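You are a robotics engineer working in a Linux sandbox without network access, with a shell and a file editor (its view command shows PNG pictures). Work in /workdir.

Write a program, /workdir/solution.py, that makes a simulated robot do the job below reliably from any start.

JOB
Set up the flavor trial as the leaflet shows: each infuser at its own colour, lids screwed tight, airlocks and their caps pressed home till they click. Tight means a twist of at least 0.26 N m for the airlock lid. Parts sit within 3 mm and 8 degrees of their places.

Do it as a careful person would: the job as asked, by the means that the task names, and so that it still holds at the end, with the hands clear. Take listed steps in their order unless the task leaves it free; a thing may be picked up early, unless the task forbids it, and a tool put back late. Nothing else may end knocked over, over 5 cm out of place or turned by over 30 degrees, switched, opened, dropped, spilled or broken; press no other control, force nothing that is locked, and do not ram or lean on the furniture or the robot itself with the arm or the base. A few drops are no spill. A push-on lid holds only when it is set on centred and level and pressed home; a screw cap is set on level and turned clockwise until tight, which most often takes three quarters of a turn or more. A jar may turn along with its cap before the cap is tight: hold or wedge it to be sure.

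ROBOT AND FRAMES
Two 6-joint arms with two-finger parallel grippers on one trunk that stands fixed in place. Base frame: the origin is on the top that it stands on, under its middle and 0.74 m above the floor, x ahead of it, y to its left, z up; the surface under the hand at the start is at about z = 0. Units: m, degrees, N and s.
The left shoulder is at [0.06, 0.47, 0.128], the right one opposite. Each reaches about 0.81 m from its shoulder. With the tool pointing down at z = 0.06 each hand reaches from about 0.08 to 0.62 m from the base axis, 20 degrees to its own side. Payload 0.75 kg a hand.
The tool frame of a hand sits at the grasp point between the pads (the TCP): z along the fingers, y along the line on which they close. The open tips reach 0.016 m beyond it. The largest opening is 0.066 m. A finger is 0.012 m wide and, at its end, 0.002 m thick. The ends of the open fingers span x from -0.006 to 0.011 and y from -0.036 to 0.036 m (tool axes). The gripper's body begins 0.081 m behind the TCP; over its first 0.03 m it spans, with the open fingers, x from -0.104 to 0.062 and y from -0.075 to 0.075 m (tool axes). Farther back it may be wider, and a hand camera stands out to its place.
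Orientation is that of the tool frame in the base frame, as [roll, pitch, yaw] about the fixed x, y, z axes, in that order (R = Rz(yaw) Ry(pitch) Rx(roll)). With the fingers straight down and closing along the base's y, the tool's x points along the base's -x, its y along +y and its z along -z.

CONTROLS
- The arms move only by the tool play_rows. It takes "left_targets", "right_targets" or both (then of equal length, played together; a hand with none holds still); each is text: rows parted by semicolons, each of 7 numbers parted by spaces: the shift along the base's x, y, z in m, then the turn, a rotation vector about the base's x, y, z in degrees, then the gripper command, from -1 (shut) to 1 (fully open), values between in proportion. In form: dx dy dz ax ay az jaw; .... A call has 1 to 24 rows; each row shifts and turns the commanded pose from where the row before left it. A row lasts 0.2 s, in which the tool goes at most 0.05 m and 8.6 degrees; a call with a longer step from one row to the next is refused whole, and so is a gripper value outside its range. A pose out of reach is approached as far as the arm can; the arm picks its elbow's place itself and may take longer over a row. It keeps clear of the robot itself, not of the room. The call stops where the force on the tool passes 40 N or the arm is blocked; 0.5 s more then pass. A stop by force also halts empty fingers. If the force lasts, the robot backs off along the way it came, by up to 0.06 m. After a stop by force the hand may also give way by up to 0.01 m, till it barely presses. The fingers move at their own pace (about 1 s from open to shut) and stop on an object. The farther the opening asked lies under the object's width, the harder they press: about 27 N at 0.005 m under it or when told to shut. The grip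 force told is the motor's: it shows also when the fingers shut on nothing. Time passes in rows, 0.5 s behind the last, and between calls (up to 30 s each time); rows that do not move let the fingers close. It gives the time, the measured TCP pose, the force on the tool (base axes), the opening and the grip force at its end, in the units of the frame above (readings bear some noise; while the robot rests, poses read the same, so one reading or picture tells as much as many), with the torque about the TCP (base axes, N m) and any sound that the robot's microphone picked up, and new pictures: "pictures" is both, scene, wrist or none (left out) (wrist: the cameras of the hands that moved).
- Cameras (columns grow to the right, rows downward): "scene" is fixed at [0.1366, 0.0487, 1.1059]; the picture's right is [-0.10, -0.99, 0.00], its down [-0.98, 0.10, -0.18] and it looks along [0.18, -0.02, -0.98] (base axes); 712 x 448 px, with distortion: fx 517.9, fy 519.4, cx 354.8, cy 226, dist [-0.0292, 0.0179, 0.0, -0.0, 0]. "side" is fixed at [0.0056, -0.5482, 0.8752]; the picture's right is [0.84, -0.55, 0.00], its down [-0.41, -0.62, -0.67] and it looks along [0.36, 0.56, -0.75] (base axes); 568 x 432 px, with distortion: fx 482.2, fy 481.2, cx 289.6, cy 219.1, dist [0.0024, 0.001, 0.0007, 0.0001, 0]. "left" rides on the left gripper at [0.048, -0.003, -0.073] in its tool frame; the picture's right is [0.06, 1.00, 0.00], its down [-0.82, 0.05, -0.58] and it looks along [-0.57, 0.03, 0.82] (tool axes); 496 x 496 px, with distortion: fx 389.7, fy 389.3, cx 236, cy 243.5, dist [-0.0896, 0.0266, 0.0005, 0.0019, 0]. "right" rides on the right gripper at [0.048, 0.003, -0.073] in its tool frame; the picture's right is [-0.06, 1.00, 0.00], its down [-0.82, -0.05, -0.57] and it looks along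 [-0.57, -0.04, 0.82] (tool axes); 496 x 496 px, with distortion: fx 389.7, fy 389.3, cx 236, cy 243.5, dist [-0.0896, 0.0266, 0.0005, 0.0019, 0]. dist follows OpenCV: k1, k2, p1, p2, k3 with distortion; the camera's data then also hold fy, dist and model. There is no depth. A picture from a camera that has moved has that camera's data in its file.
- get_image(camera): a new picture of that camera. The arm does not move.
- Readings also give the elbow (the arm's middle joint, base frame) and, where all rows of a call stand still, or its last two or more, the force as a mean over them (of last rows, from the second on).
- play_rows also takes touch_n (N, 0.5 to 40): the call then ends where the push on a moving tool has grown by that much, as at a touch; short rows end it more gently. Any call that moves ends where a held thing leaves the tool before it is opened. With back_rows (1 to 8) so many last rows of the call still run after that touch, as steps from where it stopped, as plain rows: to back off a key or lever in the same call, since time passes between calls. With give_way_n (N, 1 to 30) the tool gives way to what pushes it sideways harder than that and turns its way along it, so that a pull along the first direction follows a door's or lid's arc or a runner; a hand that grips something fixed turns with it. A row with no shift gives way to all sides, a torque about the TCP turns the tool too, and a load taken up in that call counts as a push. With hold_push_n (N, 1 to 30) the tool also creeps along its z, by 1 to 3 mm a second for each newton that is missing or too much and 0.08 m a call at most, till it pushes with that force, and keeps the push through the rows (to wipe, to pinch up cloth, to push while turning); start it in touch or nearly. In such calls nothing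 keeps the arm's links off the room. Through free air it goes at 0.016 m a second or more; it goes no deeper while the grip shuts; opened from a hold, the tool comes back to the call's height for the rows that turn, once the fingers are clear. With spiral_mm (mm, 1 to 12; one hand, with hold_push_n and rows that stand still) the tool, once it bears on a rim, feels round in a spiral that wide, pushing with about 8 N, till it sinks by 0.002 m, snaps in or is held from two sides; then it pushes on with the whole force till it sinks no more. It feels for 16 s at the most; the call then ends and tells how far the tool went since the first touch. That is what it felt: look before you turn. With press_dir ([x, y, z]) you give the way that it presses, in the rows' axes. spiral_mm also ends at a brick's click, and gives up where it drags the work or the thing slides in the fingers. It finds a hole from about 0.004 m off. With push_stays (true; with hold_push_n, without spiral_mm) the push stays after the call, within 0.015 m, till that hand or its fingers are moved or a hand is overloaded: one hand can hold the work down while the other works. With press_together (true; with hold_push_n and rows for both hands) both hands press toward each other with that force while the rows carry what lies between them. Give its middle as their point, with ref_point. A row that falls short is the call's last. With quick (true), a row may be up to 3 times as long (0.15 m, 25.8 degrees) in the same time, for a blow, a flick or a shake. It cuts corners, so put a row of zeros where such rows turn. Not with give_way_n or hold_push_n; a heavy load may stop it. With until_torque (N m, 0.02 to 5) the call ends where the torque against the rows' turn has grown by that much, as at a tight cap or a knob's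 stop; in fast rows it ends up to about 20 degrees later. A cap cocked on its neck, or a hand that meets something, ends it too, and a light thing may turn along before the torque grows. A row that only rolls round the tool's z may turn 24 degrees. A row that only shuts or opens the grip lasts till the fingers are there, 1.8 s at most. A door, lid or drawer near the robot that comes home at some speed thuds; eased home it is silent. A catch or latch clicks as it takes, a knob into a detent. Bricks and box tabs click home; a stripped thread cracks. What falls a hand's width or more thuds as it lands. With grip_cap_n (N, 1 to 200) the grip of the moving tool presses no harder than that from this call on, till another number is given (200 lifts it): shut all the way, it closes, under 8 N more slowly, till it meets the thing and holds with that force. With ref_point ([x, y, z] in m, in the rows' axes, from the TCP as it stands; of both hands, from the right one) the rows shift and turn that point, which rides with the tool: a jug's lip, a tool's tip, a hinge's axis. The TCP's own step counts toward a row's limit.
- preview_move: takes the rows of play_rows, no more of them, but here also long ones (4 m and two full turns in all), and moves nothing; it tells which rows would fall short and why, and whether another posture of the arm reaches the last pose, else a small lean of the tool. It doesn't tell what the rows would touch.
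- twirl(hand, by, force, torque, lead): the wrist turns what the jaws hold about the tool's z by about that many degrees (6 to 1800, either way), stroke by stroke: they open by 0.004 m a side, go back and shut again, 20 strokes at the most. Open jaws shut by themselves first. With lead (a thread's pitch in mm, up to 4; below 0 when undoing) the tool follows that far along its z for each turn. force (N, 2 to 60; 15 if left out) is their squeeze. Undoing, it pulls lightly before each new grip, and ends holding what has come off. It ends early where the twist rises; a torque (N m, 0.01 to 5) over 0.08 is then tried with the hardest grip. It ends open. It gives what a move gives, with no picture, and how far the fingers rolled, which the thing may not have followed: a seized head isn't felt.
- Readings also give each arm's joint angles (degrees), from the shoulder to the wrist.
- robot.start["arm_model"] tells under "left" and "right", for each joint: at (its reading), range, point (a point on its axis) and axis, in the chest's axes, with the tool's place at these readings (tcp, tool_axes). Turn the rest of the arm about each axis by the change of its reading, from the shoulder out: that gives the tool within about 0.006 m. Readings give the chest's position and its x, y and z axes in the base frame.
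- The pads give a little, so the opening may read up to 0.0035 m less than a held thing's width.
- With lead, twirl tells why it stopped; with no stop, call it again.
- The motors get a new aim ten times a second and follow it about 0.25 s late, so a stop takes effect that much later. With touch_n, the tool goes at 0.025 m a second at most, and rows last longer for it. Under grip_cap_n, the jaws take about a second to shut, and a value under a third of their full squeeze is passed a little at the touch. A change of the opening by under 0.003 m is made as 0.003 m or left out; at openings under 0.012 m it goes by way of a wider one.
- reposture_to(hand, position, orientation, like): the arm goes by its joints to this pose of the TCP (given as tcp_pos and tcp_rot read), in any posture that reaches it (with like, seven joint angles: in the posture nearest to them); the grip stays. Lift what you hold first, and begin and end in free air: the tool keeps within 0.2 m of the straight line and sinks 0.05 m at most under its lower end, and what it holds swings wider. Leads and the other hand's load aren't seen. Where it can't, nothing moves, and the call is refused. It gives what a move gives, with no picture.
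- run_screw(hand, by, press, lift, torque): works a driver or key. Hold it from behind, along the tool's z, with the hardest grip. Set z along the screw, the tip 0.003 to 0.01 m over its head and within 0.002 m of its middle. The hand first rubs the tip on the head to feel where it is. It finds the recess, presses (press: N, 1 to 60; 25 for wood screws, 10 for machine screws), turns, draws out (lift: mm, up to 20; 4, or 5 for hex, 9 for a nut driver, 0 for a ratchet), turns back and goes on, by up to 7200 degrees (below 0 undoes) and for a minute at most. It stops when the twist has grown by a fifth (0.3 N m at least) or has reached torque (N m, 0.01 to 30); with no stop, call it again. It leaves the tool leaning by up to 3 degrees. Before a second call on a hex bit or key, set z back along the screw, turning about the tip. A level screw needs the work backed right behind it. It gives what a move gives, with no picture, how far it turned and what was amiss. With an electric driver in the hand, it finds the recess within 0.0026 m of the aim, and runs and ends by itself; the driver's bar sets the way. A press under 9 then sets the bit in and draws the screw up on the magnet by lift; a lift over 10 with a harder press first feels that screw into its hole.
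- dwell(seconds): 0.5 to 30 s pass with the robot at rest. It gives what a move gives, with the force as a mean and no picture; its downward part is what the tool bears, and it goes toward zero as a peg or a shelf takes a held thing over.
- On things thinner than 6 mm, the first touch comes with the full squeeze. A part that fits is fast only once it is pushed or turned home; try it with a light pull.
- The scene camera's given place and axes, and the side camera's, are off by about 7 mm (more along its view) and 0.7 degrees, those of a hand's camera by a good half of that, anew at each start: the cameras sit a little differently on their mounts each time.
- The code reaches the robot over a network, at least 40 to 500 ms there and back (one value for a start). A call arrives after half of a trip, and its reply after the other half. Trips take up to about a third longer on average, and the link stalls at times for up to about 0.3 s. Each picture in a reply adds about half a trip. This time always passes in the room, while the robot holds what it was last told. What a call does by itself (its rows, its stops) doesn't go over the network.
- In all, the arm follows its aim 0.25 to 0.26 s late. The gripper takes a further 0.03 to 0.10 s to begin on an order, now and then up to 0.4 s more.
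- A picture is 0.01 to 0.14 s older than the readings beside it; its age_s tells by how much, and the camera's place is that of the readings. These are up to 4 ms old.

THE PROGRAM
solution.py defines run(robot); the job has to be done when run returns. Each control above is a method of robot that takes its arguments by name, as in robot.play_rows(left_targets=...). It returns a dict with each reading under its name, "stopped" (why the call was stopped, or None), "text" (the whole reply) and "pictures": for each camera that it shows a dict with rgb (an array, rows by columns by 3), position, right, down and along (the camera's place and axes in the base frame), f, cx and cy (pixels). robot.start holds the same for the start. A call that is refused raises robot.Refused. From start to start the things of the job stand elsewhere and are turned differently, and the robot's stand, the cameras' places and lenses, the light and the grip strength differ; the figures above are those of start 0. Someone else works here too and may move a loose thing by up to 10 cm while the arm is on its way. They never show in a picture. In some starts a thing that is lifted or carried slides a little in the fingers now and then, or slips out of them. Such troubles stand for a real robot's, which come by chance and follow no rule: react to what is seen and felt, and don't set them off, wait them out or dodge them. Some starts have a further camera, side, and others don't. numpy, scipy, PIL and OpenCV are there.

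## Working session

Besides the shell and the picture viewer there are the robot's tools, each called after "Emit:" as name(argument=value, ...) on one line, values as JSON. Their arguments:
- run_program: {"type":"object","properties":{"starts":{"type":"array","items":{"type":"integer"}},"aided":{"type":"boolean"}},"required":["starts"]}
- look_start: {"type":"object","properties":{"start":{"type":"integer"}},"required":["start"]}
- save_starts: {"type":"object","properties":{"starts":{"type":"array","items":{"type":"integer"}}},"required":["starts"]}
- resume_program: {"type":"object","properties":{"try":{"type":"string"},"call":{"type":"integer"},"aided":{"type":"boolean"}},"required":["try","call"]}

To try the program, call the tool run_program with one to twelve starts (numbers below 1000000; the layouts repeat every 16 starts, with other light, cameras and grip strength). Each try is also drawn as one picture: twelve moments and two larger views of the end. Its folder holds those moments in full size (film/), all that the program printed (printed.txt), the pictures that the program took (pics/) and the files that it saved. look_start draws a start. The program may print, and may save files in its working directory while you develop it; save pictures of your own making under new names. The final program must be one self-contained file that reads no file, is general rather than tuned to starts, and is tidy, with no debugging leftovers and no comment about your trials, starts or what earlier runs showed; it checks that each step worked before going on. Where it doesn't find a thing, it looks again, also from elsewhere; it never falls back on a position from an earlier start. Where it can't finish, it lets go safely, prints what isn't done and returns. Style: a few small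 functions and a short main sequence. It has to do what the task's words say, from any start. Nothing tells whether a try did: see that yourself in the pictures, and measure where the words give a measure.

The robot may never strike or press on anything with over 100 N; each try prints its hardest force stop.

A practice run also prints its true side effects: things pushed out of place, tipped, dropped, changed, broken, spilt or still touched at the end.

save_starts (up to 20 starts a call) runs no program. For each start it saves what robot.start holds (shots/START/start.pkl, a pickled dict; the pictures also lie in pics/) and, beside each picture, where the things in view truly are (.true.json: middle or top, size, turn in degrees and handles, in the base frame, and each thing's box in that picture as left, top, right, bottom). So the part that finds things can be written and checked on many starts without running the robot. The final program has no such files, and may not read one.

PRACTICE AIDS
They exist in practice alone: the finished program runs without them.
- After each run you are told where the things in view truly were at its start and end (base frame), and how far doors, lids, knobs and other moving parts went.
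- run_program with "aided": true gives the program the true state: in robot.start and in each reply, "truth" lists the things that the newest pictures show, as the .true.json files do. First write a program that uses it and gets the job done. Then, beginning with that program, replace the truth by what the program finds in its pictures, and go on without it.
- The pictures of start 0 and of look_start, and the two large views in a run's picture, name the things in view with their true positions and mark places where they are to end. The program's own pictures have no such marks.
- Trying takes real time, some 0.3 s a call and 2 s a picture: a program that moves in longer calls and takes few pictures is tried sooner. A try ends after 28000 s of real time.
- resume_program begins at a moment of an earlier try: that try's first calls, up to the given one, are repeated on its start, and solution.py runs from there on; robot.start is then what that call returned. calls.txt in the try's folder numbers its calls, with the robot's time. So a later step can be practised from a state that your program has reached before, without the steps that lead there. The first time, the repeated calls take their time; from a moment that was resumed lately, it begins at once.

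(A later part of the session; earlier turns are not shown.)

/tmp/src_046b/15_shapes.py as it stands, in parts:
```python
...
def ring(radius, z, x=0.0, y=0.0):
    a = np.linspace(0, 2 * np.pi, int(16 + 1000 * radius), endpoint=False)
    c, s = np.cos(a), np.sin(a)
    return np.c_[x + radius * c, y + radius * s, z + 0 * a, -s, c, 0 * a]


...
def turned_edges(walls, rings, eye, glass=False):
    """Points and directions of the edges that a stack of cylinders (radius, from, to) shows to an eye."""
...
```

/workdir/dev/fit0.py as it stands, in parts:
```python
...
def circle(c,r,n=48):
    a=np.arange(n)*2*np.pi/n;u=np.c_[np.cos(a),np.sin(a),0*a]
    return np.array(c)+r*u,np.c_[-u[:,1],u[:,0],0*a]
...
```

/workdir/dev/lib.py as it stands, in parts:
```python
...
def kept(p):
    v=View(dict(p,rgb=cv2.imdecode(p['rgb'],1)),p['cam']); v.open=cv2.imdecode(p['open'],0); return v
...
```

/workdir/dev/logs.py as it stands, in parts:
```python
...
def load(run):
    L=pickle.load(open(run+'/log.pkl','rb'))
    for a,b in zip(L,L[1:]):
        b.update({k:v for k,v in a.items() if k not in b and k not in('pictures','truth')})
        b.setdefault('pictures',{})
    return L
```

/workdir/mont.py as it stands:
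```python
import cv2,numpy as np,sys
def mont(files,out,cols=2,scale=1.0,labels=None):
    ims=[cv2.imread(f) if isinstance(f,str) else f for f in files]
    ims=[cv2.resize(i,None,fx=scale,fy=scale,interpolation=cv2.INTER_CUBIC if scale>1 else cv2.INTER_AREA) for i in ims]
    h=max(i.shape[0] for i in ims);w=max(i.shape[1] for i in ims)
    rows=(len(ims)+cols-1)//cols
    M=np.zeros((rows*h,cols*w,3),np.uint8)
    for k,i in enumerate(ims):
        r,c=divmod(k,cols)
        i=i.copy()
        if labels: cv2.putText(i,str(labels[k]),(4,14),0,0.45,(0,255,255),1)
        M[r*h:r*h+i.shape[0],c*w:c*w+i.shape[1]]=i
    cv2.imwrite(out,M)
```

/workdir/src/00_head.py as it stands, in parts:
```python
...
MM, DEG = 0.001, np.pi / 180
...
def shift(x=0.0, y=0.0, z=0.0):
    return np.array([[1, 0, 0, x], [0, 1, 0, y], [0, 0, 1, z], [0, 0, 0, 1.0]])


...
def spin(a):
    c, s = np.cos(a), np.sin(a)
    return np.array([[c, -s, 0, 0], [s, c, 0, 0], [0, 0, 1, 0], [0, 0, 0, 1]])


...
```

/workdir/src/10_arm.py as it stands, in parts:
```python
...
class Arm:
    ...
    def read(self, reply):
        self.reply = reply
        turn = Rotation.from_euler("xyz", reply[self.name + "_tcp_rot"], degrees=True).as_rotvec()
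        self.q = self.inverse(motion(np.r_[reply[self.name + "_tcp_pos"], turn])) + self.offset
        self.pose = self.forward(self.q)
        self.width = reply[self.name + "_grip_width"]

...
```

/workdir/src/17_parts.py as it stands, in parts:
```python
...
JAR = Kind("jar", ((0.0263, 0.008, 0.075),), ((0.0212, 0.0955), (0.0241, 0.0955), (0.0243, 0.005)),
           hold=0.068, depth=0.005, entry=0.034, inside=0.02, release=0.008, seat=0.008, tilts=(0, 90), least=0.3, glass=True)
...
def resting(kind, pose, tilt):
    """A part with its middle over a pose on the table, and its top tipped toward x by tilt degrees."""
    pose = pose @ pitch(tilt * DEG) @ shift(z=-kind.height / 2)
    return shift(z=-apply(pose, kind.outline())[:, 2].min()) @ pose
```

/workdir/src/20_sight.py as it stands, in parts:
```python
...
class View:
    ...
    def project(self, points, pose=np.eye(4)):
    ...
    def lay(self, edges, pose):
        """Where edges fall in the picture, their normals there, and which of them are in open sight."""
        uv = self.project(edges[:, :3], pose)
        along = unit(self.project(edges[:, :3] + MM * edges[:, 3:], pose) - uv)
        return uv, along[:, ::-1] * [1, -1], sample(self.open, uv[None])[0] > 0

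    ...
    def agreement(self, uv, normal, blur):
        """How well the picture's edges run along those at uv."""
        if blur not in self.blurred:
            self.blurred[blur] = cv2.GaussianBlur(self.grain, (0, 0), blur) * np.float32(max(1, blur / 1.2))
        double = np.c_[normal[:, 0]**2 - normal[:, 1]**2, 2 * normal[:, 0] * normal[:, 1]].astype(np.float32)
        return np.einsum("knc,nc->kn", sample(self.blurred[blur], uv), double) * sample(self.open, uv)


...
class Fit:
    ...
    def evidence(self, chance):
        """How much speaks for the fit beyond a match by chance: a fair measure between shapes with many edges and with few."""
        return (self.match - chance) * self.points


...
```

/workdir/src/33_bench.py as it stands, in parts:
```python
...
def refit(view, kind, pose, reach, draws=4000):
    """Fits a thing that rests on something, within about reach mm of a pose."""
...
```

```bash
cd /workdir && cat src/90_main.py src/45_plan.py; cat dev/lib.py; cat dev/x7.py
```

```text
# ---------------------------------------------------------------- the job

def prepare(bench):
    """Learns where the things and the hands are."""
    bench.survey()
    calibrate(bench)
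    bench.rack.pose = None
    bench.survey()


def locate(bench, part):
    """Has a closer look at a part where the fixed camera leaves a doubt."""
    if part.kind is THERMOMETER:
        bench.find_thermometer()
    elif part.pose is not None and (part.kind is BODY or part.likeness < 0.55):
        bench.inspect(part, part.pose)
    if part.pose is None:
        bench.search(part)


def clear_away(bench, part):
    """Moves a part aside if it would be hard to get at once the stacks have grown beside it."""
    if part.pose is None:
        bench.search(part)
    later = plan(bench.foresee(part.kind), part, 1).cost
    if later > 12 and later > (move := plan(bench, part, None)).cost + 1:
        carry(bench, move)


def advance(bench, kind):
    """Does the next thing that is left to do for the parts of a kind."""
    parts = [part for part in bench.parts if part.kind is kind and not part.done]
    for part in parts:
        if part.slot is not None:
            return carry(bench, plan(bench, part, part.slot)) if askew(part.pose) else FASTENINGS[kind](bench, part)
        if part.pose is None:
            locate(bench, part)
    if parts:
        carry(bench, next_move(bench, kind))


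def free_hands(bench):
    """Puts down what the hands hold after a mishap, and draws them back."""
    for arm in bench.arms:
        part = arm.held
        if part and part.slot is None and holding(arm):
            put_in(bench, arm, WELL) if part.kind is THERMOMETER else set_down(bench, arm)
        elif part:
            if part.slot is None:
                part.pose = None
            let_go(arm)
        elif not arm.parked:
            arm.relax()
            arm.play(arm.line(arm.pose @ shift(z=-0.03)))


def persist(step, bench, *details):
    """Does a step, again and again till it works. Gives up when too much has gone wrong."""
    for attempt in range(8):
        try:
            if attempt:
                free_hands(bench)
                bench.check_holder()
            return step(bench, *details)
        except (Mishap, bench.robot.Refused) as mishap:
            print("Trying again:", mishap)
    raise Mishap("too much went wrong")


def run(robot):
    bench = Bench(robot)
    try:
        persist(prepare, bench)
        for part in bench.parts[::-1]:
            persist(locate, bench, part)
        for part in bench.parts:
            if part.kind in (LID, BODY, BELL, CAP):
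                persist(clear_away, bench, part)
        for kind in ORDER:
            while not all(part.done for part in bench.parts if part.kind is kind):
                persist(advance, bench, kind)
        print("The flavor trial is set up.")
    except Mishap:
        with suppress(Mishap, robot.Refused):
            free_hands(bench)
        print("Not done:", ", ".join(part.kind.name for part in bench.parts if not part.done))
    for arm in bench.arms:
        bench.park(arm)
# ---------------------------------------------------------------- choosing how to take and put

STANDOFF = 0.055
TURNS = DEG * np.arange(0, 360, 10)
# How far the hand may lean from a part's axis (degrees), and what that costs.
STANDING_TILTS = {0: 0, -12: 0.2, 12: 0.4, -24: 1, 24: 1.5, -36: 3, 36: 3.5, 46: 6}
LYING_TILTS = {-42: 0, -55: 1, -70: 3, 55: 4, 70: 6, -90: 6, 90: 7, -110: 8, 110: 8, -130: 9, 130: 9}
DETOUR, HOPELESS = 7.0, 80.0
PEEKS = MM * np.array(list(product(range(-130, 60, 10), range(0, 80, 10), (18, 30, 42))))


@dataclass
class Move:
    cost: float
    part: Thing
    slot: int
    arm: Arm = None
    take: np.ndarray = None    # the tool's pose at the part
    opening: float = WIDEST
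    direct: bool = False       # whether it goes straight to its slot, without a stop on the table


def grasp_of(kind, tilt, hold):
    """The tool's pose in the frame of a part that it holds."""
    return shift(z=hold) @ leaning(0, tilt * DEG) @ shift(-PAD, 0, -kind.depth)


def opening_for(kind, gap=0.008):
    return min(2 * (kind.radius + gap), WIDEST)


def peek_pose(kind, grasp):
    """A near pose of the tool, in the frame of the part when home, from which its camera sees past the held part to its place."""
    def pixels(points):
        p = apply(inv(grasp @ CAMERA), points)
        return 50 + 83 * p[..., :2] / p[..., 2:]

    sight = np.ones((100, 100), np.uint8)
    for shape in (kind.outline(), *apply(grasp, finger_outlines(2 * kind.radius))):
        cv2.fillConvexPoly(sight, cv2.convexHull(pixels(shape).astype(np.int32)), 0)
    seen = sample(sight, pixels(ring(GOES_ON.get(kind, JAR).radius, 0)[::2, :3] - PEEKS[:, None])).mean(1)
    return shift(*PEEKS[np.argmin(norm(PEEKS) - 0.2 * seen)]) @ shift(z=kind.entry - kind.seat) @ grasp


def work_cost(bench, arm, poses, opening, solids, bound=np.inf, load=None):
    """What it costs to be at each of these poses, at the last one with a load: strain of the arm and want of room."""
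    cost = max(arm.strain(pose) for pose in poses)
    if cost >= bound:
        return np.inf
    balls = [arm.balls(pose, opening) for pose in poses[:-1]] + [arm.balls(poses[-1], opening, load)]
    lowest = min(points[:, 2].min() for points, _ in balls)
    return cost + excess(-min(bench.room(each, solids, -0.009) for each in balls), -0.012, 0.004) + excess(-lowest, 0, 0.002)


def best_turn(bench, arm, poses_at, opening, solids, turns=TURNS, load=None):
    """The cheapest turn about a part's axis, and its cost. Staying as the hand is now has a small advantage."""
    best = np.inf, None
    for turn in turns:
        poses = poses_at(turn)
        change = min(angle_between(poses[0], arm.pose) / (8 * DEG), 1) * 0.8 + 0.2 * abs(arm.inverse(poses[0])[5]) / np.pi
        cost = change + work_cost(bench, arm, poses, opening, solids, best[0] - change, load)
        best = (cost, turn) if cost < best[0] else best
    return best


def plan(bench, part, slot, direct=False):
    """The best way to take a part that is meant for a slot, or (slot None) for a better place on the table."""
    kind, moves = part.kind, [Move(HOPELESS, part, slot)]
    around_part, around_place = bench.solids([part, *bench.stack(part.slot)]), bench.solids([part, *bench.stack(slot)])
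    standing, upside_down = part.pose[2, 2] > 0.9, part.pose[2, 2] < -0.9
    holds = [kind.hold] * (not upside_down) + [kind.height / 2] * (not standing and not direct)
    for hold, (tilt, awkward), arm in product(holds, (STANDING_TILTS if standing else LYING_TILTS).items(), bench.arms):
        grasp, takes, awkward = grasp_of(kind, tilt, hold), [], awkward + 8 * (hold != kind.hold)
        if awkward > min(move.cost for move in moves):
            continue
        for opening, cramped in {opening_for(kind, 0.0045): 1.5, opening_for(kind): 0}.items():
            cost, turn = best_turn(bench, arm, lambda t: [part.pose @ spin(t) @ grasp @ shift(z=-z) for z in (0, STANDOFF / 2, STANDOFF)], opening, around_part)
            takes.append((cost + cramped + awkward, opening, turn))
        cost, opening, turn = min(takes)
        if cost < np.inf:
            take = part.pose @ spin(turn) @ grasp
            if slot is not None and hold == kind.hold:
                moves.append(Move(cost + plan_put(bench, arm, kind, grasp, slot, around_place)[0], part, slot, arm, take, opening, True))
            if not direct and part.stops < 8 and not (standing and kind is THERMOMETER):
                moves.append(Move(cost - 0.7 * awkward + DETOUR + part.stops, part, slot, arm, take, opening))
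    return min(moves, key=lambda move: move.cost)


def plan_put(bench, arm, kind, grasp, slot, solids):
    tool = shift(z=kind.release - kind.seat) @ grasp
    poses = np.array([tool, tool @ shift(z=-STANDOFF), peek_pose(kind, grasp)])
    place, load = bench.place(kind, slot), apply(inv(grasp), kind.outline())
    return best_turn(bench, arm, lambda t: place @ spin(t) @ poses, opening_for(kind), solids, load=load)


def plan_stop(bench, arm):
    """Where and how to put the held part down so that it is easy to take on to the holder: the part's pose."""
    part, kind, solids = arm.held, arm.held.kind, bench.solids()
    spots = np.array([(x, y, 0.02) for x in np.arange(0.1, 0.52, 0.02) for y in np.arange(-0.24, 0.25, 0.02)])
    rooms = np.array([min(bench.room((p[None], np.zeros(1)), solids, -1), 0.075) - 0.1 * abs(p[1]) for p in spots])
    options = []
    for _ in range(4):
        at = spots[rooms.argmax()]
        rooms[norm(spots - at) < 0.06] = -1
        for tilt, heading in [(0, 0)] * (0 in kind.tilts) + [(90, heading) for heading in TURNS[::3]]:
            rest = resting(kind, shift(*at[:2]) @ spin(heading), tilt)
            cost, turn = best_turn(bench, arm, lambda t: [rest @ spin(t) @ arm.grasp @ shift(z=-z) for z in (0, STANDOFF)],
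                                   opening_for(kind), solids, TURNS[::18] if tilt else TURNS)
            if cost < min([40, *(option[0] for option in options)]):
                onward = plan(bench.foresee(kind), Thing(kind, part.look, rest), WELL if kind is THERMOMETER else 1, direct=True)
                options.append((cost + min(onward.cost, 40) + 5 * (tilt > min(kind.tilts)), rest @ spin(turn)))
    if not options:
        raise Mishap(f"there is no room to put the {kind.name} down")
    return min(options, key=lambda option: option[0])[1]


def next_move(bench, kind):
    """Pairs the loose parts of a kind with their slots, and gives the easiest of these moves."""
    loose = sorted((part for part in bench.parts if part.kind is kind and part.slot is None), key=lambda part: part.middle()[1, 3])
    free = [slot for slot in ([WELL] if kind is THERMOMETER else range(WELL)) if all(part.kind is not kind for part in bench.stack(slot))]
    slots = [bench.tags.index(part.look) for part in loose] if kind is INFUSER else sorted(free, key=lambda slot: bench.place(kind, slot)[1, 3])
    return min((plan(bench, part, slot) for part, slot in zip(loose, slots)), key=lambda move: move.cost - (move.slot == 1))


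import glob,pickle,json,sys
exec(''.join(open(f).read() for f in sorted(glob.glob('/workdir/src/*.py'))))
np.set_printoptions(suppress=True, precision=1, linewidth=220)
def load_fits(run):
    d=sorted(glob.glob(f'/workdir/runs/{run}*'))[0]; F=pickle.load(open(d+'/fits.pkl','rb'))
    for f in F: f['dir']=d
    return F
def view_of(f):
    p=pickle.load(open('%s/ov/%04d.pic'%(f['dir'],f['n']),'rb')); p['rgb']=cv2.imdecode(p['rgb'],1)
    v=View(p,f['cam']); v.open=cv2.imdecode(f['open'],0); return v
def draw(v,edges_for,pose,col=(0,255,0),im=None):
    im=v.rgb[...,::-1].copy() if im is None else im
    uv,_,seen=v.lay(edges_for((inv(pose)@v.pose)[:3,3]),pose)
    for p,s in zip(uv,seen):
        if abs(p).max()<5000: cv2.circle(im,(int(round(p[0])),int(round(p[1]))),1,col if s else (128,128,128),-1)
    return im
class _R: pass
def bench_at(run, call):
    d=sorted(glob.glob(f'/workdir/runs/{run}*'))[0]; st=pickle.load(open(f'{d}/st/{call}.pkl','rb'))
    r=_R(); r.start=pickle.load(open('/workdir/shots/0/start.pkl','rb')); b=Bench(r)
    for a,x in zip(b.arms,st['arms']): vars(a).update(x,robot=r)
    vars(b).update(st['bench'],robot=r); b.clutter=b.clutter.astype(np.float32)
    for t,x in zip([b.holder,b.rack,*b.parts],st['things']): vars(t).update(x)
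    return b
def pic_of(run,n):
    d=sorted(glob.glob(f'/workdir/runs/{run}*'))[0]; p=pickle.load(open('%s/ov/%04d.pic'%(d,n),'rb')); p['rgb']=cv2.imdecode(p['rgb'],1); return p
def load_drops(run='039'):
    D=[]
    for f in sorted(glob.glob(f'/workdir/runs/{run}_start*/drops.pkl')):
        for d in pickle.load(open(f,'rb')): d['s']=int(f.split('start')[1].split('/')[0]); D.append(d)
    return D
def kept(p):
    v=View(dict(p,rgb=cv2.imdecode(p['rgb'],1)),p['cam']); v.open=cv2.imdecode(p['open'],0); return v
KINDS={k.name:k for k in (HOLDER,RACK,*ORDER)}
sys.path.insert(0,'/workdir')
from mont import mont
def crop(im,c,r): c=np.array(c).astype(int)+400; return cv2.copyMakeBorder(im,400,400,400,400,0)[c[1]-r:c[1]+r,c[0]-r:c[0]+r].copy()
# ---- experiment: lay the jars on their sides, look at them, seat half of them upside down
_S = []
def _keep(tag, view, pose):
    t = _true('jar', apply(pose, [0, 0, .048]))
    _S.append(dict(tag=tag, pic=dict(view.picture, rgb=cv2.imencode('.png', view.rgb)[1], cam=view.pose, open=cv2.imencode('.png', view.open)[1]), pose=pose, truth=t))
    _pk.dump(_S, open('jars.pkl', 'wb'))
def _lay(bench, arm, rng):
    solids = bench.solids(); opts = []
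    for _ in range(400):
        p = np.array([rng.uniform(.1, .52), rng.uniform(-.1, .42), .02])
        if bench.room((p[None], np.zeros(1)), solids, -1) < .062: continue
        rest = resting(JAR, shift(*p[:2]) @ spin(rng.uniform(0, 6.28)), 90)
        cost, turn = best_turn(bench, arm, lambda t: [rest @ spin(t) @ arm.grasp @ shift(z=-z) for z in (0, STANDOFF)], WIDEST, solids, TURNS[::18])
        if cost < 2: return rest @ spin(turn)
        if turn is not None: opts.append((cost, rest @ spin(turn)))
    return min(opts, key=lambda o: o[0])[1]
def _run(robot):
    global plan_stop, examine_hook
    bench = Bench(robot); rng = np.random.default_rng(int(robot.start['pictures']['scene']['rgb'].sum()))
    prepare(bench); bench.find_thermometer(); keep = dict(STANDING_TILTS); stop = plan_stop; ex = Bench.examine
    for k, part in enumerate(p for p in bench.parts if p.kind is JAR):
        try:
            Bench.examine = ex
            STANDING_TILTS.clear(); STANDING_TILTS.update({-36: 0, 46: 1}); plan_stop = lambda b, a: _lay(b, a, rng)
            bench.inspect(part, part.pose); carry(bench, plan(bench, part, None))
            STANDING_TILTS.update(keep); plan_stop = stop; true = part.pose
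            for along in (UP, spin(rng.uniform(0, 3.14))[:3, 0], true[:3, 2], np.cross(UP, true[:3, 2])):
                _keep('side', bench.glance(part.middle()[:3, 3], .2346, 3 * along), true)
            wrong = rng.random() < .6; part.pose = JAR.turned_over(true) if wrong else true
            def examine(s, view, p, reach, either_way=False):
                r = ex(s, view, p, reach)
                if r: _keep('near' if either_way else 'far', view, JAR.turned_over(p.pose) if wrong else p.pose); _S[-1]['wrong'] = wrong
                return r
            Bench.examine = examine
            cs = globals()['check_seat']
            def seat(view, p): _keep('seat', view, JAR.turned_over(p.pose) if wrong else p.pose); _S[-1]['wrong'] = wrong; _pk.dump(_S, open('jars.pkl', 'wb'))
            globals()['check_seat'] = seat
            try:
                for _ in range(3):
                    if part.slot is None: carry(bench, plan(bench, part, k))
            finally: globals()['check_seat'] = cs
        except Exception as e:
            say('FAILED', repr(e)); STANDING_TILTS.update(keep); plan_stop = stop
            with suppress(Exception): free_hands(bench)
    print(len(_S), 'pictures')
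```

```bash
cd /workdir && cat src/00_head.py | sed -n 1,101p; grep -H FAILED runs/053_start*/dev.txt; cat > dev/j1.py <<'E'
exec(open('/workdir/dev/lib.py').read())
for f in sorted(glob.glob('/workdir/runs/053_start*/jars.pkl')):
    D=pickle.load(open(f,'rb'))
    print(f.split('/')[-2], ' '.join(d['tag'][0:2]+('!' if d.get('wrong') else '') for d in D))
    for d in D:
        if d['tag'] in('side',): continue
print(D[0]['truth'])
E
timeout 100 python3 dev/j1.py
```

```text
"""Sets up the flavor trial in the leaflet's order: jars, infusers, lids, airlock bodies, bells, caps, thermometer.

Poses are 4 x 4 matrices, lengths metres, angles radians. A part's own frame has its origin in the middle of its foot
and z up its axis.
"""
import re
from contextlib import suppress
from copy import copy
from dataclasses import dataclass, replace
from itertools import permutations, product

import cv2
import numpy as np
from numpy.linalg import inv
from scipy.optimize import least_squares
from scipy.spatial import cKDTree
from scipy.spatial.transform import Rotation

MM, DEG = 0.001, np.pi / 180
UP = np.array([0.0, 0.0, 1.0])


class Mishap(Exception):
    """A step did not work out."""


class Slip(Mishap):
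    """A part is no longer between the fingers."""


# ---------------------------------------------------------------- geometry

def norm(v):
    return np.linalg.norm(v, axis=-1)


def unit(v):
    return v / np.maximum(norm(v), 1e-12)[..., None]


def shift(x=0.0, y=0.0, z=0.0):
    return np.array([[1, 0, 0, x], [0, 1, 0, y], [0, 0, 1, z], [0, 0, 0, 1.0]])


def pitch(a):
    c, s = np.cos(a), np.sin(a)
    return np.array([[c, 0, s, 0], [0, 1, 0, 0], [-s, 0, c, 0], [0, 0, 0, 1]])


def spin(a):
    c, s = np.cos(a), np.sin(a)
    return np.array([[c, -s, 0, 0], [s, c, 0, 0], [0, 0, 1, 0], [0, 0, 0, 1]])


def motion(twist, pivot=np.zeros(3)):
    """The pose (or poses) that a shift and a rotation vector about the pivot lead to."""
    pose = np.zeros(twist.shape[:-1] + (4, 4))
    pose[..., :3, :3] = turn = Rotation.from_rotvec(twist[..., 3:]).as_matrix()
    pose[..., :3, 3] = twist[..., :3] + pivot - turn @ pivot
    pose[..., 3, 3] = 1
    return pose


def twist_of(pose):
    return np.r_[pose[:3, 3], Rotation.from_matrix(pose[:3, :3]).as_rotvec()]


def apply(pose, points):
    return np.asarray(points) @ pose[..., :3, :3].swapaxes(-1, -2) + (pose[..., None, :3, 3] if pose.ndim > 2 else pose[:3, 3])


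def bearing(v):
    return np.arctan2(v[..., 1], v[..., 0])


def apart(a, b):
    """The level distance between two poses."""
    return norm(a[:2, 3] - b[:2, 3])


def on_table(pose):
    return shift(*pose[:2, 3]) @ spin(bearing(pose[:3, 0]))


def askew(pose):
    return pose[2, 2] < np.cos(9 * DEG)


def angle_between(a, b):
    return np.arccos(np.clip((np.sum(a[:3, :3] * b[:3, :3]) - 1) / 2, -1, 1))


def excess(value, easy, step):
    return (np.maximum(value - easy, 0) / step)**2


def spread(*values):
    """Six uncertainties given in mm and degrees."""
    return np.array(values) * np.repeat([MM, DEG], 3)


runs/053_start177/dev.txt:[71] FAILED Slip('a part slipped out of the left hand')
runs/053_start177/dev.txt:[92] FAILED Mishap('the hand has met something')
runs/053_start177/dev.txt:[149] FAILED Mishap("the jar's place is not seen")
runs/053_start178/dev.txt:[532] FAILED Mishap('the jar does not go in')
runs/053_start181/dev.txt:[66] FAILED Mishap('the jar is not where it was')
runs/053_start182/dev.txt:[210] FAILED Mishap("the jar's place is not seen")
runs/053_start183/dev.txt:[166] FAILED Mishap('the jar is not where it was')
runs/053_start187/dev.txt:[270] FAILED Mishap('the jar does not go in')
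runs/053_start187/dev.txt:[297] FAILED Slip('a part slipped out of the right hand')
runs/053_start188/dev.txt:[132] FAILED Mishap('the jar is not where it was')
runs/053_start188/dev.txt:[151] FAILED Mishap('the hand has met something')
053_start176 si si si si fa ne se si si si si fa! ne! fa! ne! se! si si si si fa! ne! se!
053_start177 si si si si fa! ne
053_start178 si si si si fa ne se si si si si fa! ne! se! si si si si fa! ne
053_start179 si si si si fa! ne! fa! ne! se! si si si si fa ne se si si si si fa! ne! se!
053_start181 si si si si fa! ne! se! si si si si fa ne se
053_start182 si si si si fa! ne! se! si si si si fa! ne! si si si si fa ne se
053_start183 si si si si fa ne se si si si si si si si si fa ne se
053_start185 si si si si fa! ne! se! si si si si fa ne se si si si si fa! ne! se!
053_start187 si si si si fa ne se si si si si fa! fa! ne
053_start188 si si si si fa ne se
{'name': 'trial jar', 'centre': [0.185, 0.246, 0.027], 'size': [0.053, 0.053, 0.095], 'yaw': 83.0, 'tilt': 90, 'foot_top_z': [-0.011, 0.064]}
```

```bash
cd /workdir && cat mont.py; cat > dev/j2.py <<'E'
exec(open('/workdir/dev/lib.py').read())
tag=sys.argv[1]; a,b=int(sys.argv[2]),int(sys.argv[3]); ims=[]
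D=[dict(d,s=f.split('start')[1][:3]) for f in sorted(glob.glob('/workdir/runs/053_start*/jars.pkl')) for d in pickle.load(open(f,'rb')) if d['tag']==tag]
print(len(D))
for i,d in list(enumerate(D))[a:b]:
    v=kept(d['pic']); im=v.rgb[...,::-1].copy()
    for z,col in ((0,(255,0,0)),(.0955,(0,0,255))):
        cv2.circle(im,tuple(v.project([[0,0,z]],d['pose'])[0].astype(int).tolist()),3,col,-1)
    cv2.putText(im,f"{i} {d['s']} {d.get('wrong')}",(5,20),0,.6,(0,255,255),2); ims.append(im)
n=int(sys.argv[4]); 
while len(ims)%n: ims.append(ims[0]*0)
M=np.vstack([np.hstack(ims[k:k+n]) for k in range(0,len(ims),n)]); s=float(sys.argv[5])
cv2.imwrite('v/a.png',cv2.resize(M,None,fx=s,fy=s,interpolation=cv2.INTER_AREA))
E
timeout 100 python3 dev/j2.py side 0 12 4 0.8
```

```text
import cv2,numpy as np,sys
def mont(files,out,cols=2,scale=1.0,labels=None):
    ims=[cv2.imread(f) if isinstance(f,str) else f for f in files]
    ims=[cv2.resize(i,None,fx=scale,fy=scale,interpolation=cv2.INTER_CUBIC if scale>1 else cv2.INTER_AREA) for i in ims]
    h=max(i.shape[0] for i in ims);w=max(i.shape[1] for i in ims)
    rows=(len(ims)+cols-1)//cols
    M=np.zeros((rows*h,cols*w,3),np.uint8)
    for k,i in enumerate(ims):
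        r,c=divmod(k,cols)
        i=i.copy()
        if labels: cv2.putText(i,str(labels[k]),(4,14),0,0.45,(0,255,255),1)
        M[r*h:r*h+i.shape[0],c*w:c*w+i.shape[1]]=i
    cv2.imwrite(out,M)
96
```

View /workdir/v/a.png

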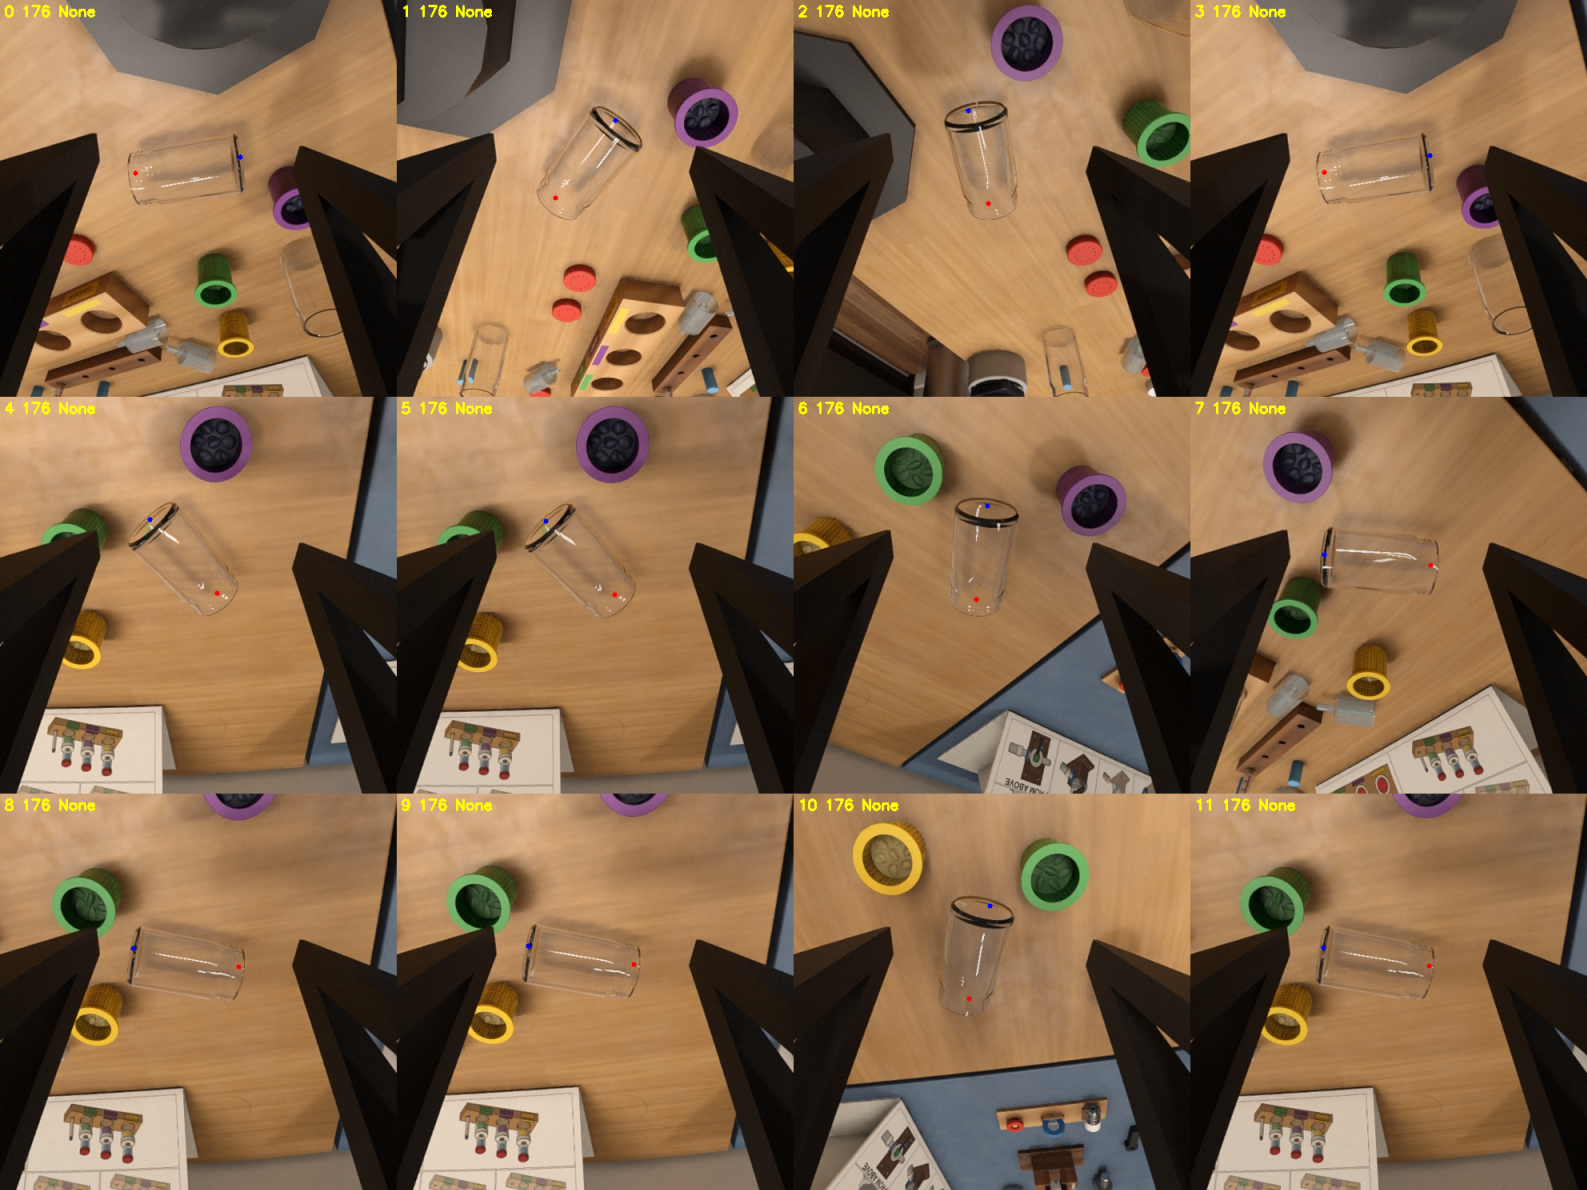

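```bash
cd /workdir && timeout 100 python3 dev/j2.py near 0 20 5 0.62 && cp v/a.png v/b.png && timeout 100 python3 dev/j2.py seat 0 20 5 0.62
```

```text
25
19
```

View /workdir/v/b.png

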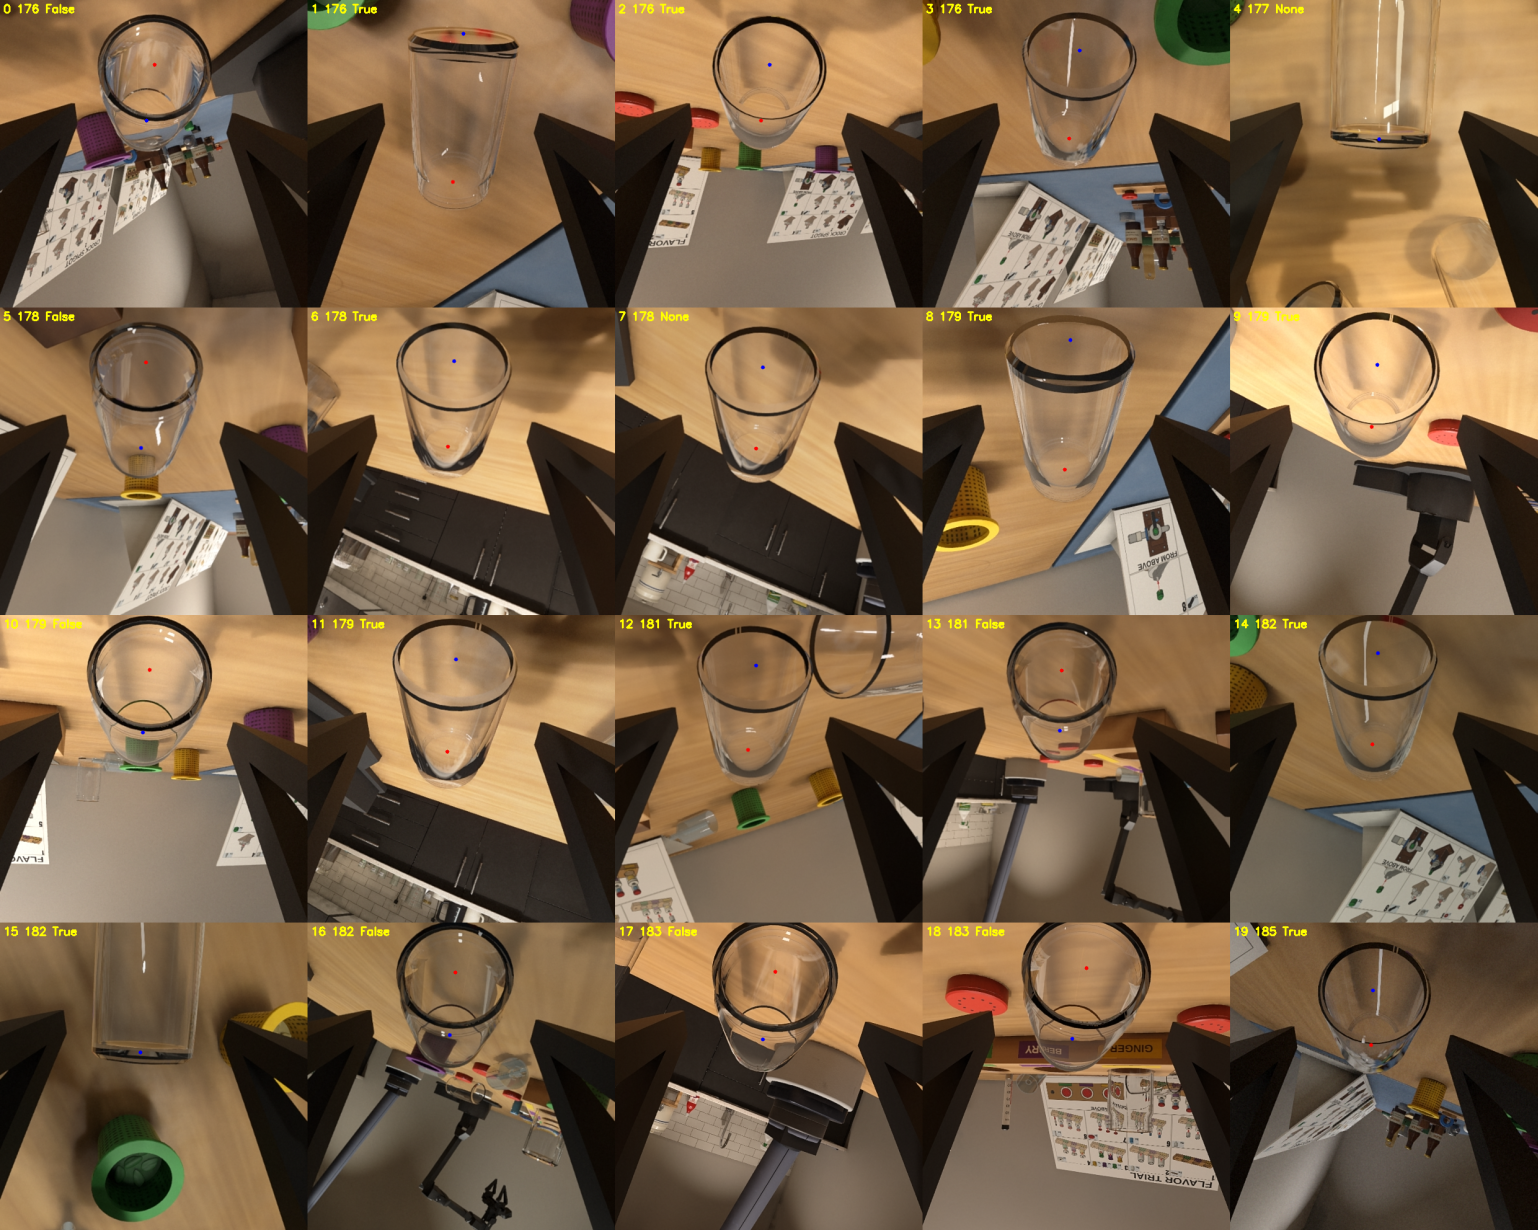

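View /workdir/v/a.png

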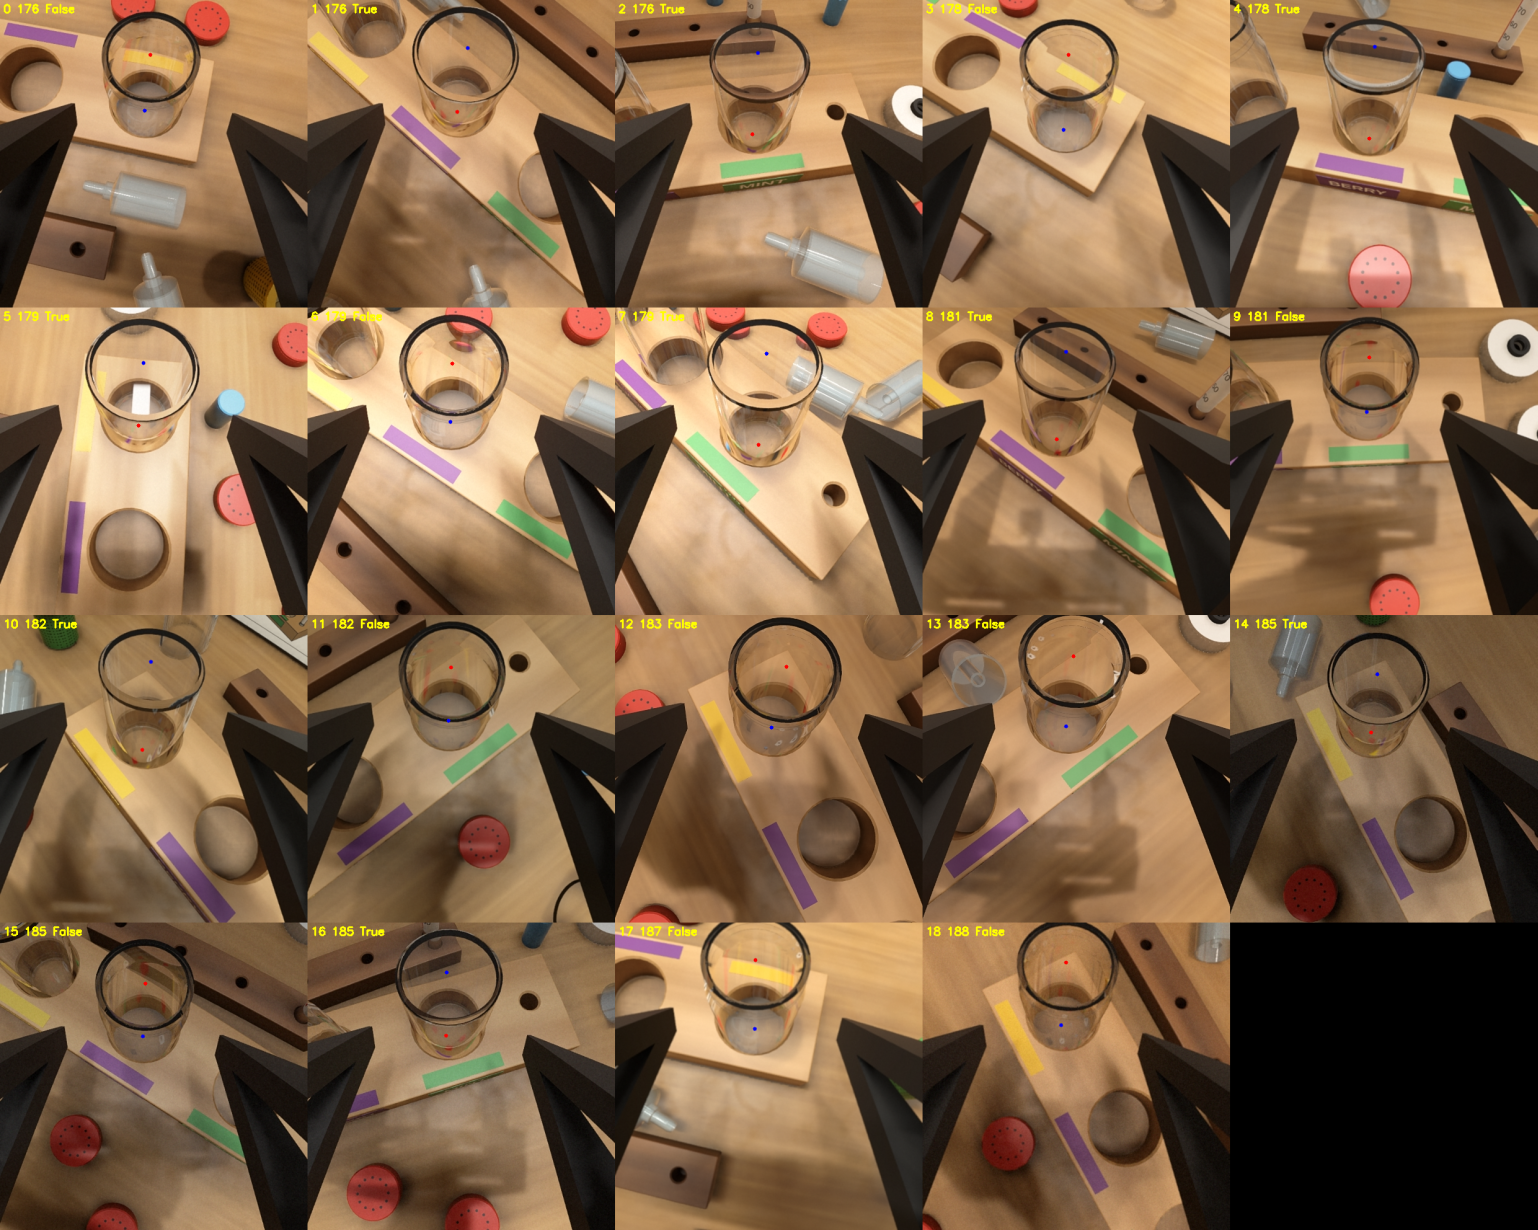

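```bash
cd /workdir && cat > dev/j3.py <<'E'
exec(open('/workdir/dev/lib.py').read())
import time
D=[dict(d,s=f.split('start')[1][:3]) for f in sorted(glob.glob('/workdir/runs/053_start*/jars.pkl')) for d in pickle.load(open(f,'rb')) if d['tag']=='side']
MODELS={'old':JAR,
 'neck':replace(JAR,walls=((0.0263,0.005,0.075),(0.024,0.08,0.0955)),rings=((0.0241,0.0955),(0.0263,0.005),(0.0235,0.0))),
 'neck2':replace(JAR,walls=((0.0263,0.005,0.075),(0.024,0.08,0.0955)),rings=((0.0241,0.0955),(0.0258,0.0055),(0.025,0.002))),
}
name=sys.argv[1]; K=MODELS[name]; out=[]; rng=np.random.default_rng(0)
for i,d in enumerate(D):
    v=kept(d['pic']); c=np.array(d['truth']['centre'])+np.r_[rng.uniform(-.008,.008,2),0]
    at=shift(*c[:2])@spin(rng.uniform(0,6.28))
    guesses=[resting(JAR,at@spin(turn*DEG),tilt) for tilt in JAR.tilts for turn in range(0,360,30 if tilt%180 else 360)]
    best=max((refit(v,K,g,10) for g in guesses),key=lambda f:f.evidence(K.least))
    f=refit(v,K,best.pose,2); out.append((f.pose,f.match))
pickle.dump(out,open(f'dev/j3_{name}.pkl','wb'))
dots=np.array([p[:3,2]@d['pose'][:3,2] for (p,m),d in zip(out,D)]); m=np.array([m for p,m in out])
print(name,'right',(dots>.9).sum(),'wrong',(dots<-.9).sum(),'other',(abs(dots)<=.9).sum(),'match pct',np.percentile(m,[0,5,25,50]).round(2).tolist(), 'below .36',(m<.36).sum())
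E
(timeout 550 python3 dev/j3.py old & timeout 550 python3 dev/j3.py neck; wait)
```

```text
old right 31 wrong 63 other 2 match pct [0.3, 0.36, 0.4, 0.43] below .36 8
neck right 96 wrong 0 other 0 match pct [0.24, 0.31, 0.37, 0.4] below .36 21
```

```bash
cd /workdir && cat > dev/j4.py <<'E'
exec(open('/workdir/dev/lib.py').read())
D=[dict(d,s=f.split('start')[1][:3]) for f in sorted(glob.glob('/workdir/runs/053_start*/jars.pkl')) for d in pickle.load(open(f,'rb')) if d['tag']=='side']
P=pickle.load(open('dev/j3_neck.pkl','rb'))
R=np.arange(.019,.0281,.001); Z=np.r_[np.arange(-.002,.0121,.001),np.arange(.072,.0991,.0015)]
A=np.zeros((len(Z),len(R))); WZ=np.arange(0,.1,.005); WR=np.arange(.02,.0281,.0005); W=np.zeros((len(WZ),len(WR)))
for d,(p,m) in zip(D,P):
    v=kept(d['pic']); eye=(inv(p)@v.pose)[:3,3]
    def sc(e):
        uv,n,seen=v.lay(e,p); return v.agreement(uv[None],n,.6).sum()/max(seen.sum(),1)
    A+=[[sc(ring(r,z)) for r in R] for z in Z]
    W+=[[sc(turned_edges(((r,z,z+.005),),(),eye,True)) for r in WR] for z in WZ]
np.set_printoptions(precision=0,linewidth=200)
print('   ',(R*1000).round().astype(int))
for z,a in zip(Z,A): print('%5.1f'%(z*1000),(a/len(D)*100).round().astype(int))
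print('   ',(WR*1000).round(1).tolist())
for z,a in zip(WZ,W): print('%5.1f'%(z*1000),(a/len(D)*100).round().astype(int))
E
timeout 550 python3 dev/j4.py
```

```text
    [19 20 21 22 23 24 25 26 27 28]
 -2.0 [25 22 20 17 16 15 15 14 14 12]
 -1.0 [27 28 29 29 30 29 25 20 15 13]
  0.0 [25 29 34 39 44 42 34 26 21 19]
  1.0 [30 33 34 34 34 31 31 32 30 25]
  2.0 [29 29 30 30 32 31 34 36 33 27]
  3.0 [25 25 26 27 30 32 34 35 31 26]
  4.0 [28 28 28 26 26 27 29 31 29 26]
  5.0 [26 28 30 30 29 28 30 34 34 28]
  6.0 [22 24 27 28 28 26 26 27 26 21]
  7.0 [17 17 18 19 20 20 19 19 16 12]
  8.0 [14 15 15 14 13 11 10 10  8  6]
  9.0 [15 13 11  9  6  3  3  3  3  1]
 10.0 [ 9  8  7  5  3  1  0  1  1 -1]
 11.0 [ 3  3  3  3  1  0 -1 -1 -1 -3]
 12.0 [ 0  0  0  0 -1 -1 -2 -2 -2 -4]
 72.0 [-6 -5 -5 -5 -6 -6 -7 -6 -6 -8]
 73.5 [-6 -5 -5 -6 -6 -6 -6 -5 -5 -7]
 75.0 [-5 -5 -5 -5 -6 -6 -6 -4 -4 -7]
 76.5 [-5 -4 -5 -5 -5 -5 -5 -4 -6 -8]
 78.0 [ -4  -4  -5  -6  -6  -6  -6  -7  -9 -10]
 79.5 [ -3  -4  -6  -6  -7  -8  -9 -10 -10 -10]
 81.0 [ -2  -4  -5  -6  -7  -7  -8  -9 -10 -10]
 82.5 [-2 -3 -4 -5 -6 -6 -7 -8 -9 -9]
 84.0 [-1 -2 -4 -4 -4 -4 -4 -6 -8 -8]
 85.5 [-1 -2 -4 -4 -4 -2 -2 -4 -6 -7]
 87.0 [-1 -2 -3 -3 -3 -2 -2 -4 -5 -5]
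 88.5 [ 0 -1 -3 -3 -3 -2 -2 -3 -4 -4]
 90.0 [ 0 -1 -2 -2 -2  0  1  0 -1 -1]
 91.5 [ 1  0 -1 -2 -2  0  2  2  1  2]
 93.0 [7 6 5 6 7 9 9 9 8 6]
 94.5 [17 19 20 19 17 18 18 14 10  7]
 96.0 [20 22 24 25 27 28 22 15  9  5]
 97.5 [16 16 15 15 13 12 10  6  4  3]
 99.0 [ 9 10  8  6  5  5  4  3  3  2]
    [20.0, 20.5, 21.0, 21.5, 22.0, 22.5, 23.0, 23.5, 24.0, 24.5, 25.0, 25.5, 26.0, 26.5, 27.0, 27.5, 28.0]
  0.0 [-29 -28 -26 -24 -21 -17 -14 -12 -10  -2  10  24  32  32  25  16   9]
  5.0 [-19 -14  -8  -4  -2  -3  -2  -2  -1   2   9  22  35  39  33  21  11]
 10.0 [ 4 10 18 25 30 32 30 29 30 29 29 35 46 49 41 26 13]
 15.0 [15 21 30 38 43 40 35 33 33 31 30 37 48 52 43 28 15]
 20.0 [17 23 31 38 42 40 36 34 33 31 31 38 48 52 43 28 15]
 25.0 [18 23 31 39 43 40 35 34 33 31 31 38 48 52 43 28 16]
 30.0 [18 23 31 39 44 41 36 34 34 33 31 37 47 52 44 29 16]
 35.0 [18 24 31 39 43 41 36 34 34 32 31 36 47 52 45 30 17]
 40.0 [18 24 32 38 42 40 37 35 35 33 32 37 48 52 44 28 16]
 45.0 [19 25 33 39 41 39 36 35 36 34 32 37 47 51 43 28 15]
 50.0 [19 25 33 39 40 38 37 36 36 34 33 38 48 51 43 28 15]
 55.0 [20 26 33 37 38 37 37 37 37 33 32 38 48 51 43 28 15]
 60.0 [20 27 34 37 38 37 37 38 37 32 32 39 50 52 43 28 15]
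 65.0 [22 28 34 37 38 37 38 39 37 33 32 40 50 53 44 29 17]
 70.0 [25 30 34 34 34 33 34 35 33 29 28 36 46 48 39 26 16]
 75.0 [29 28 27 25 24 25 26 27 26 25 27 30 29 24 17 11  7]
 80.0 [31 28 25 24 21 18 20 27 34 36 30 22 14  9  5  3  2]
 85.0 [30 27 24 21 18 17 19 27 39 43 38 28 17  9  5  3  2]
 90.0 [19 18 17 16 13 12 15 26 35 37 30 21 13  8  5  3  2]
 95.0 [-5 -5 -4 -3 -1  2  8 16 22 22 17 11  6  4  2  1  1]
```

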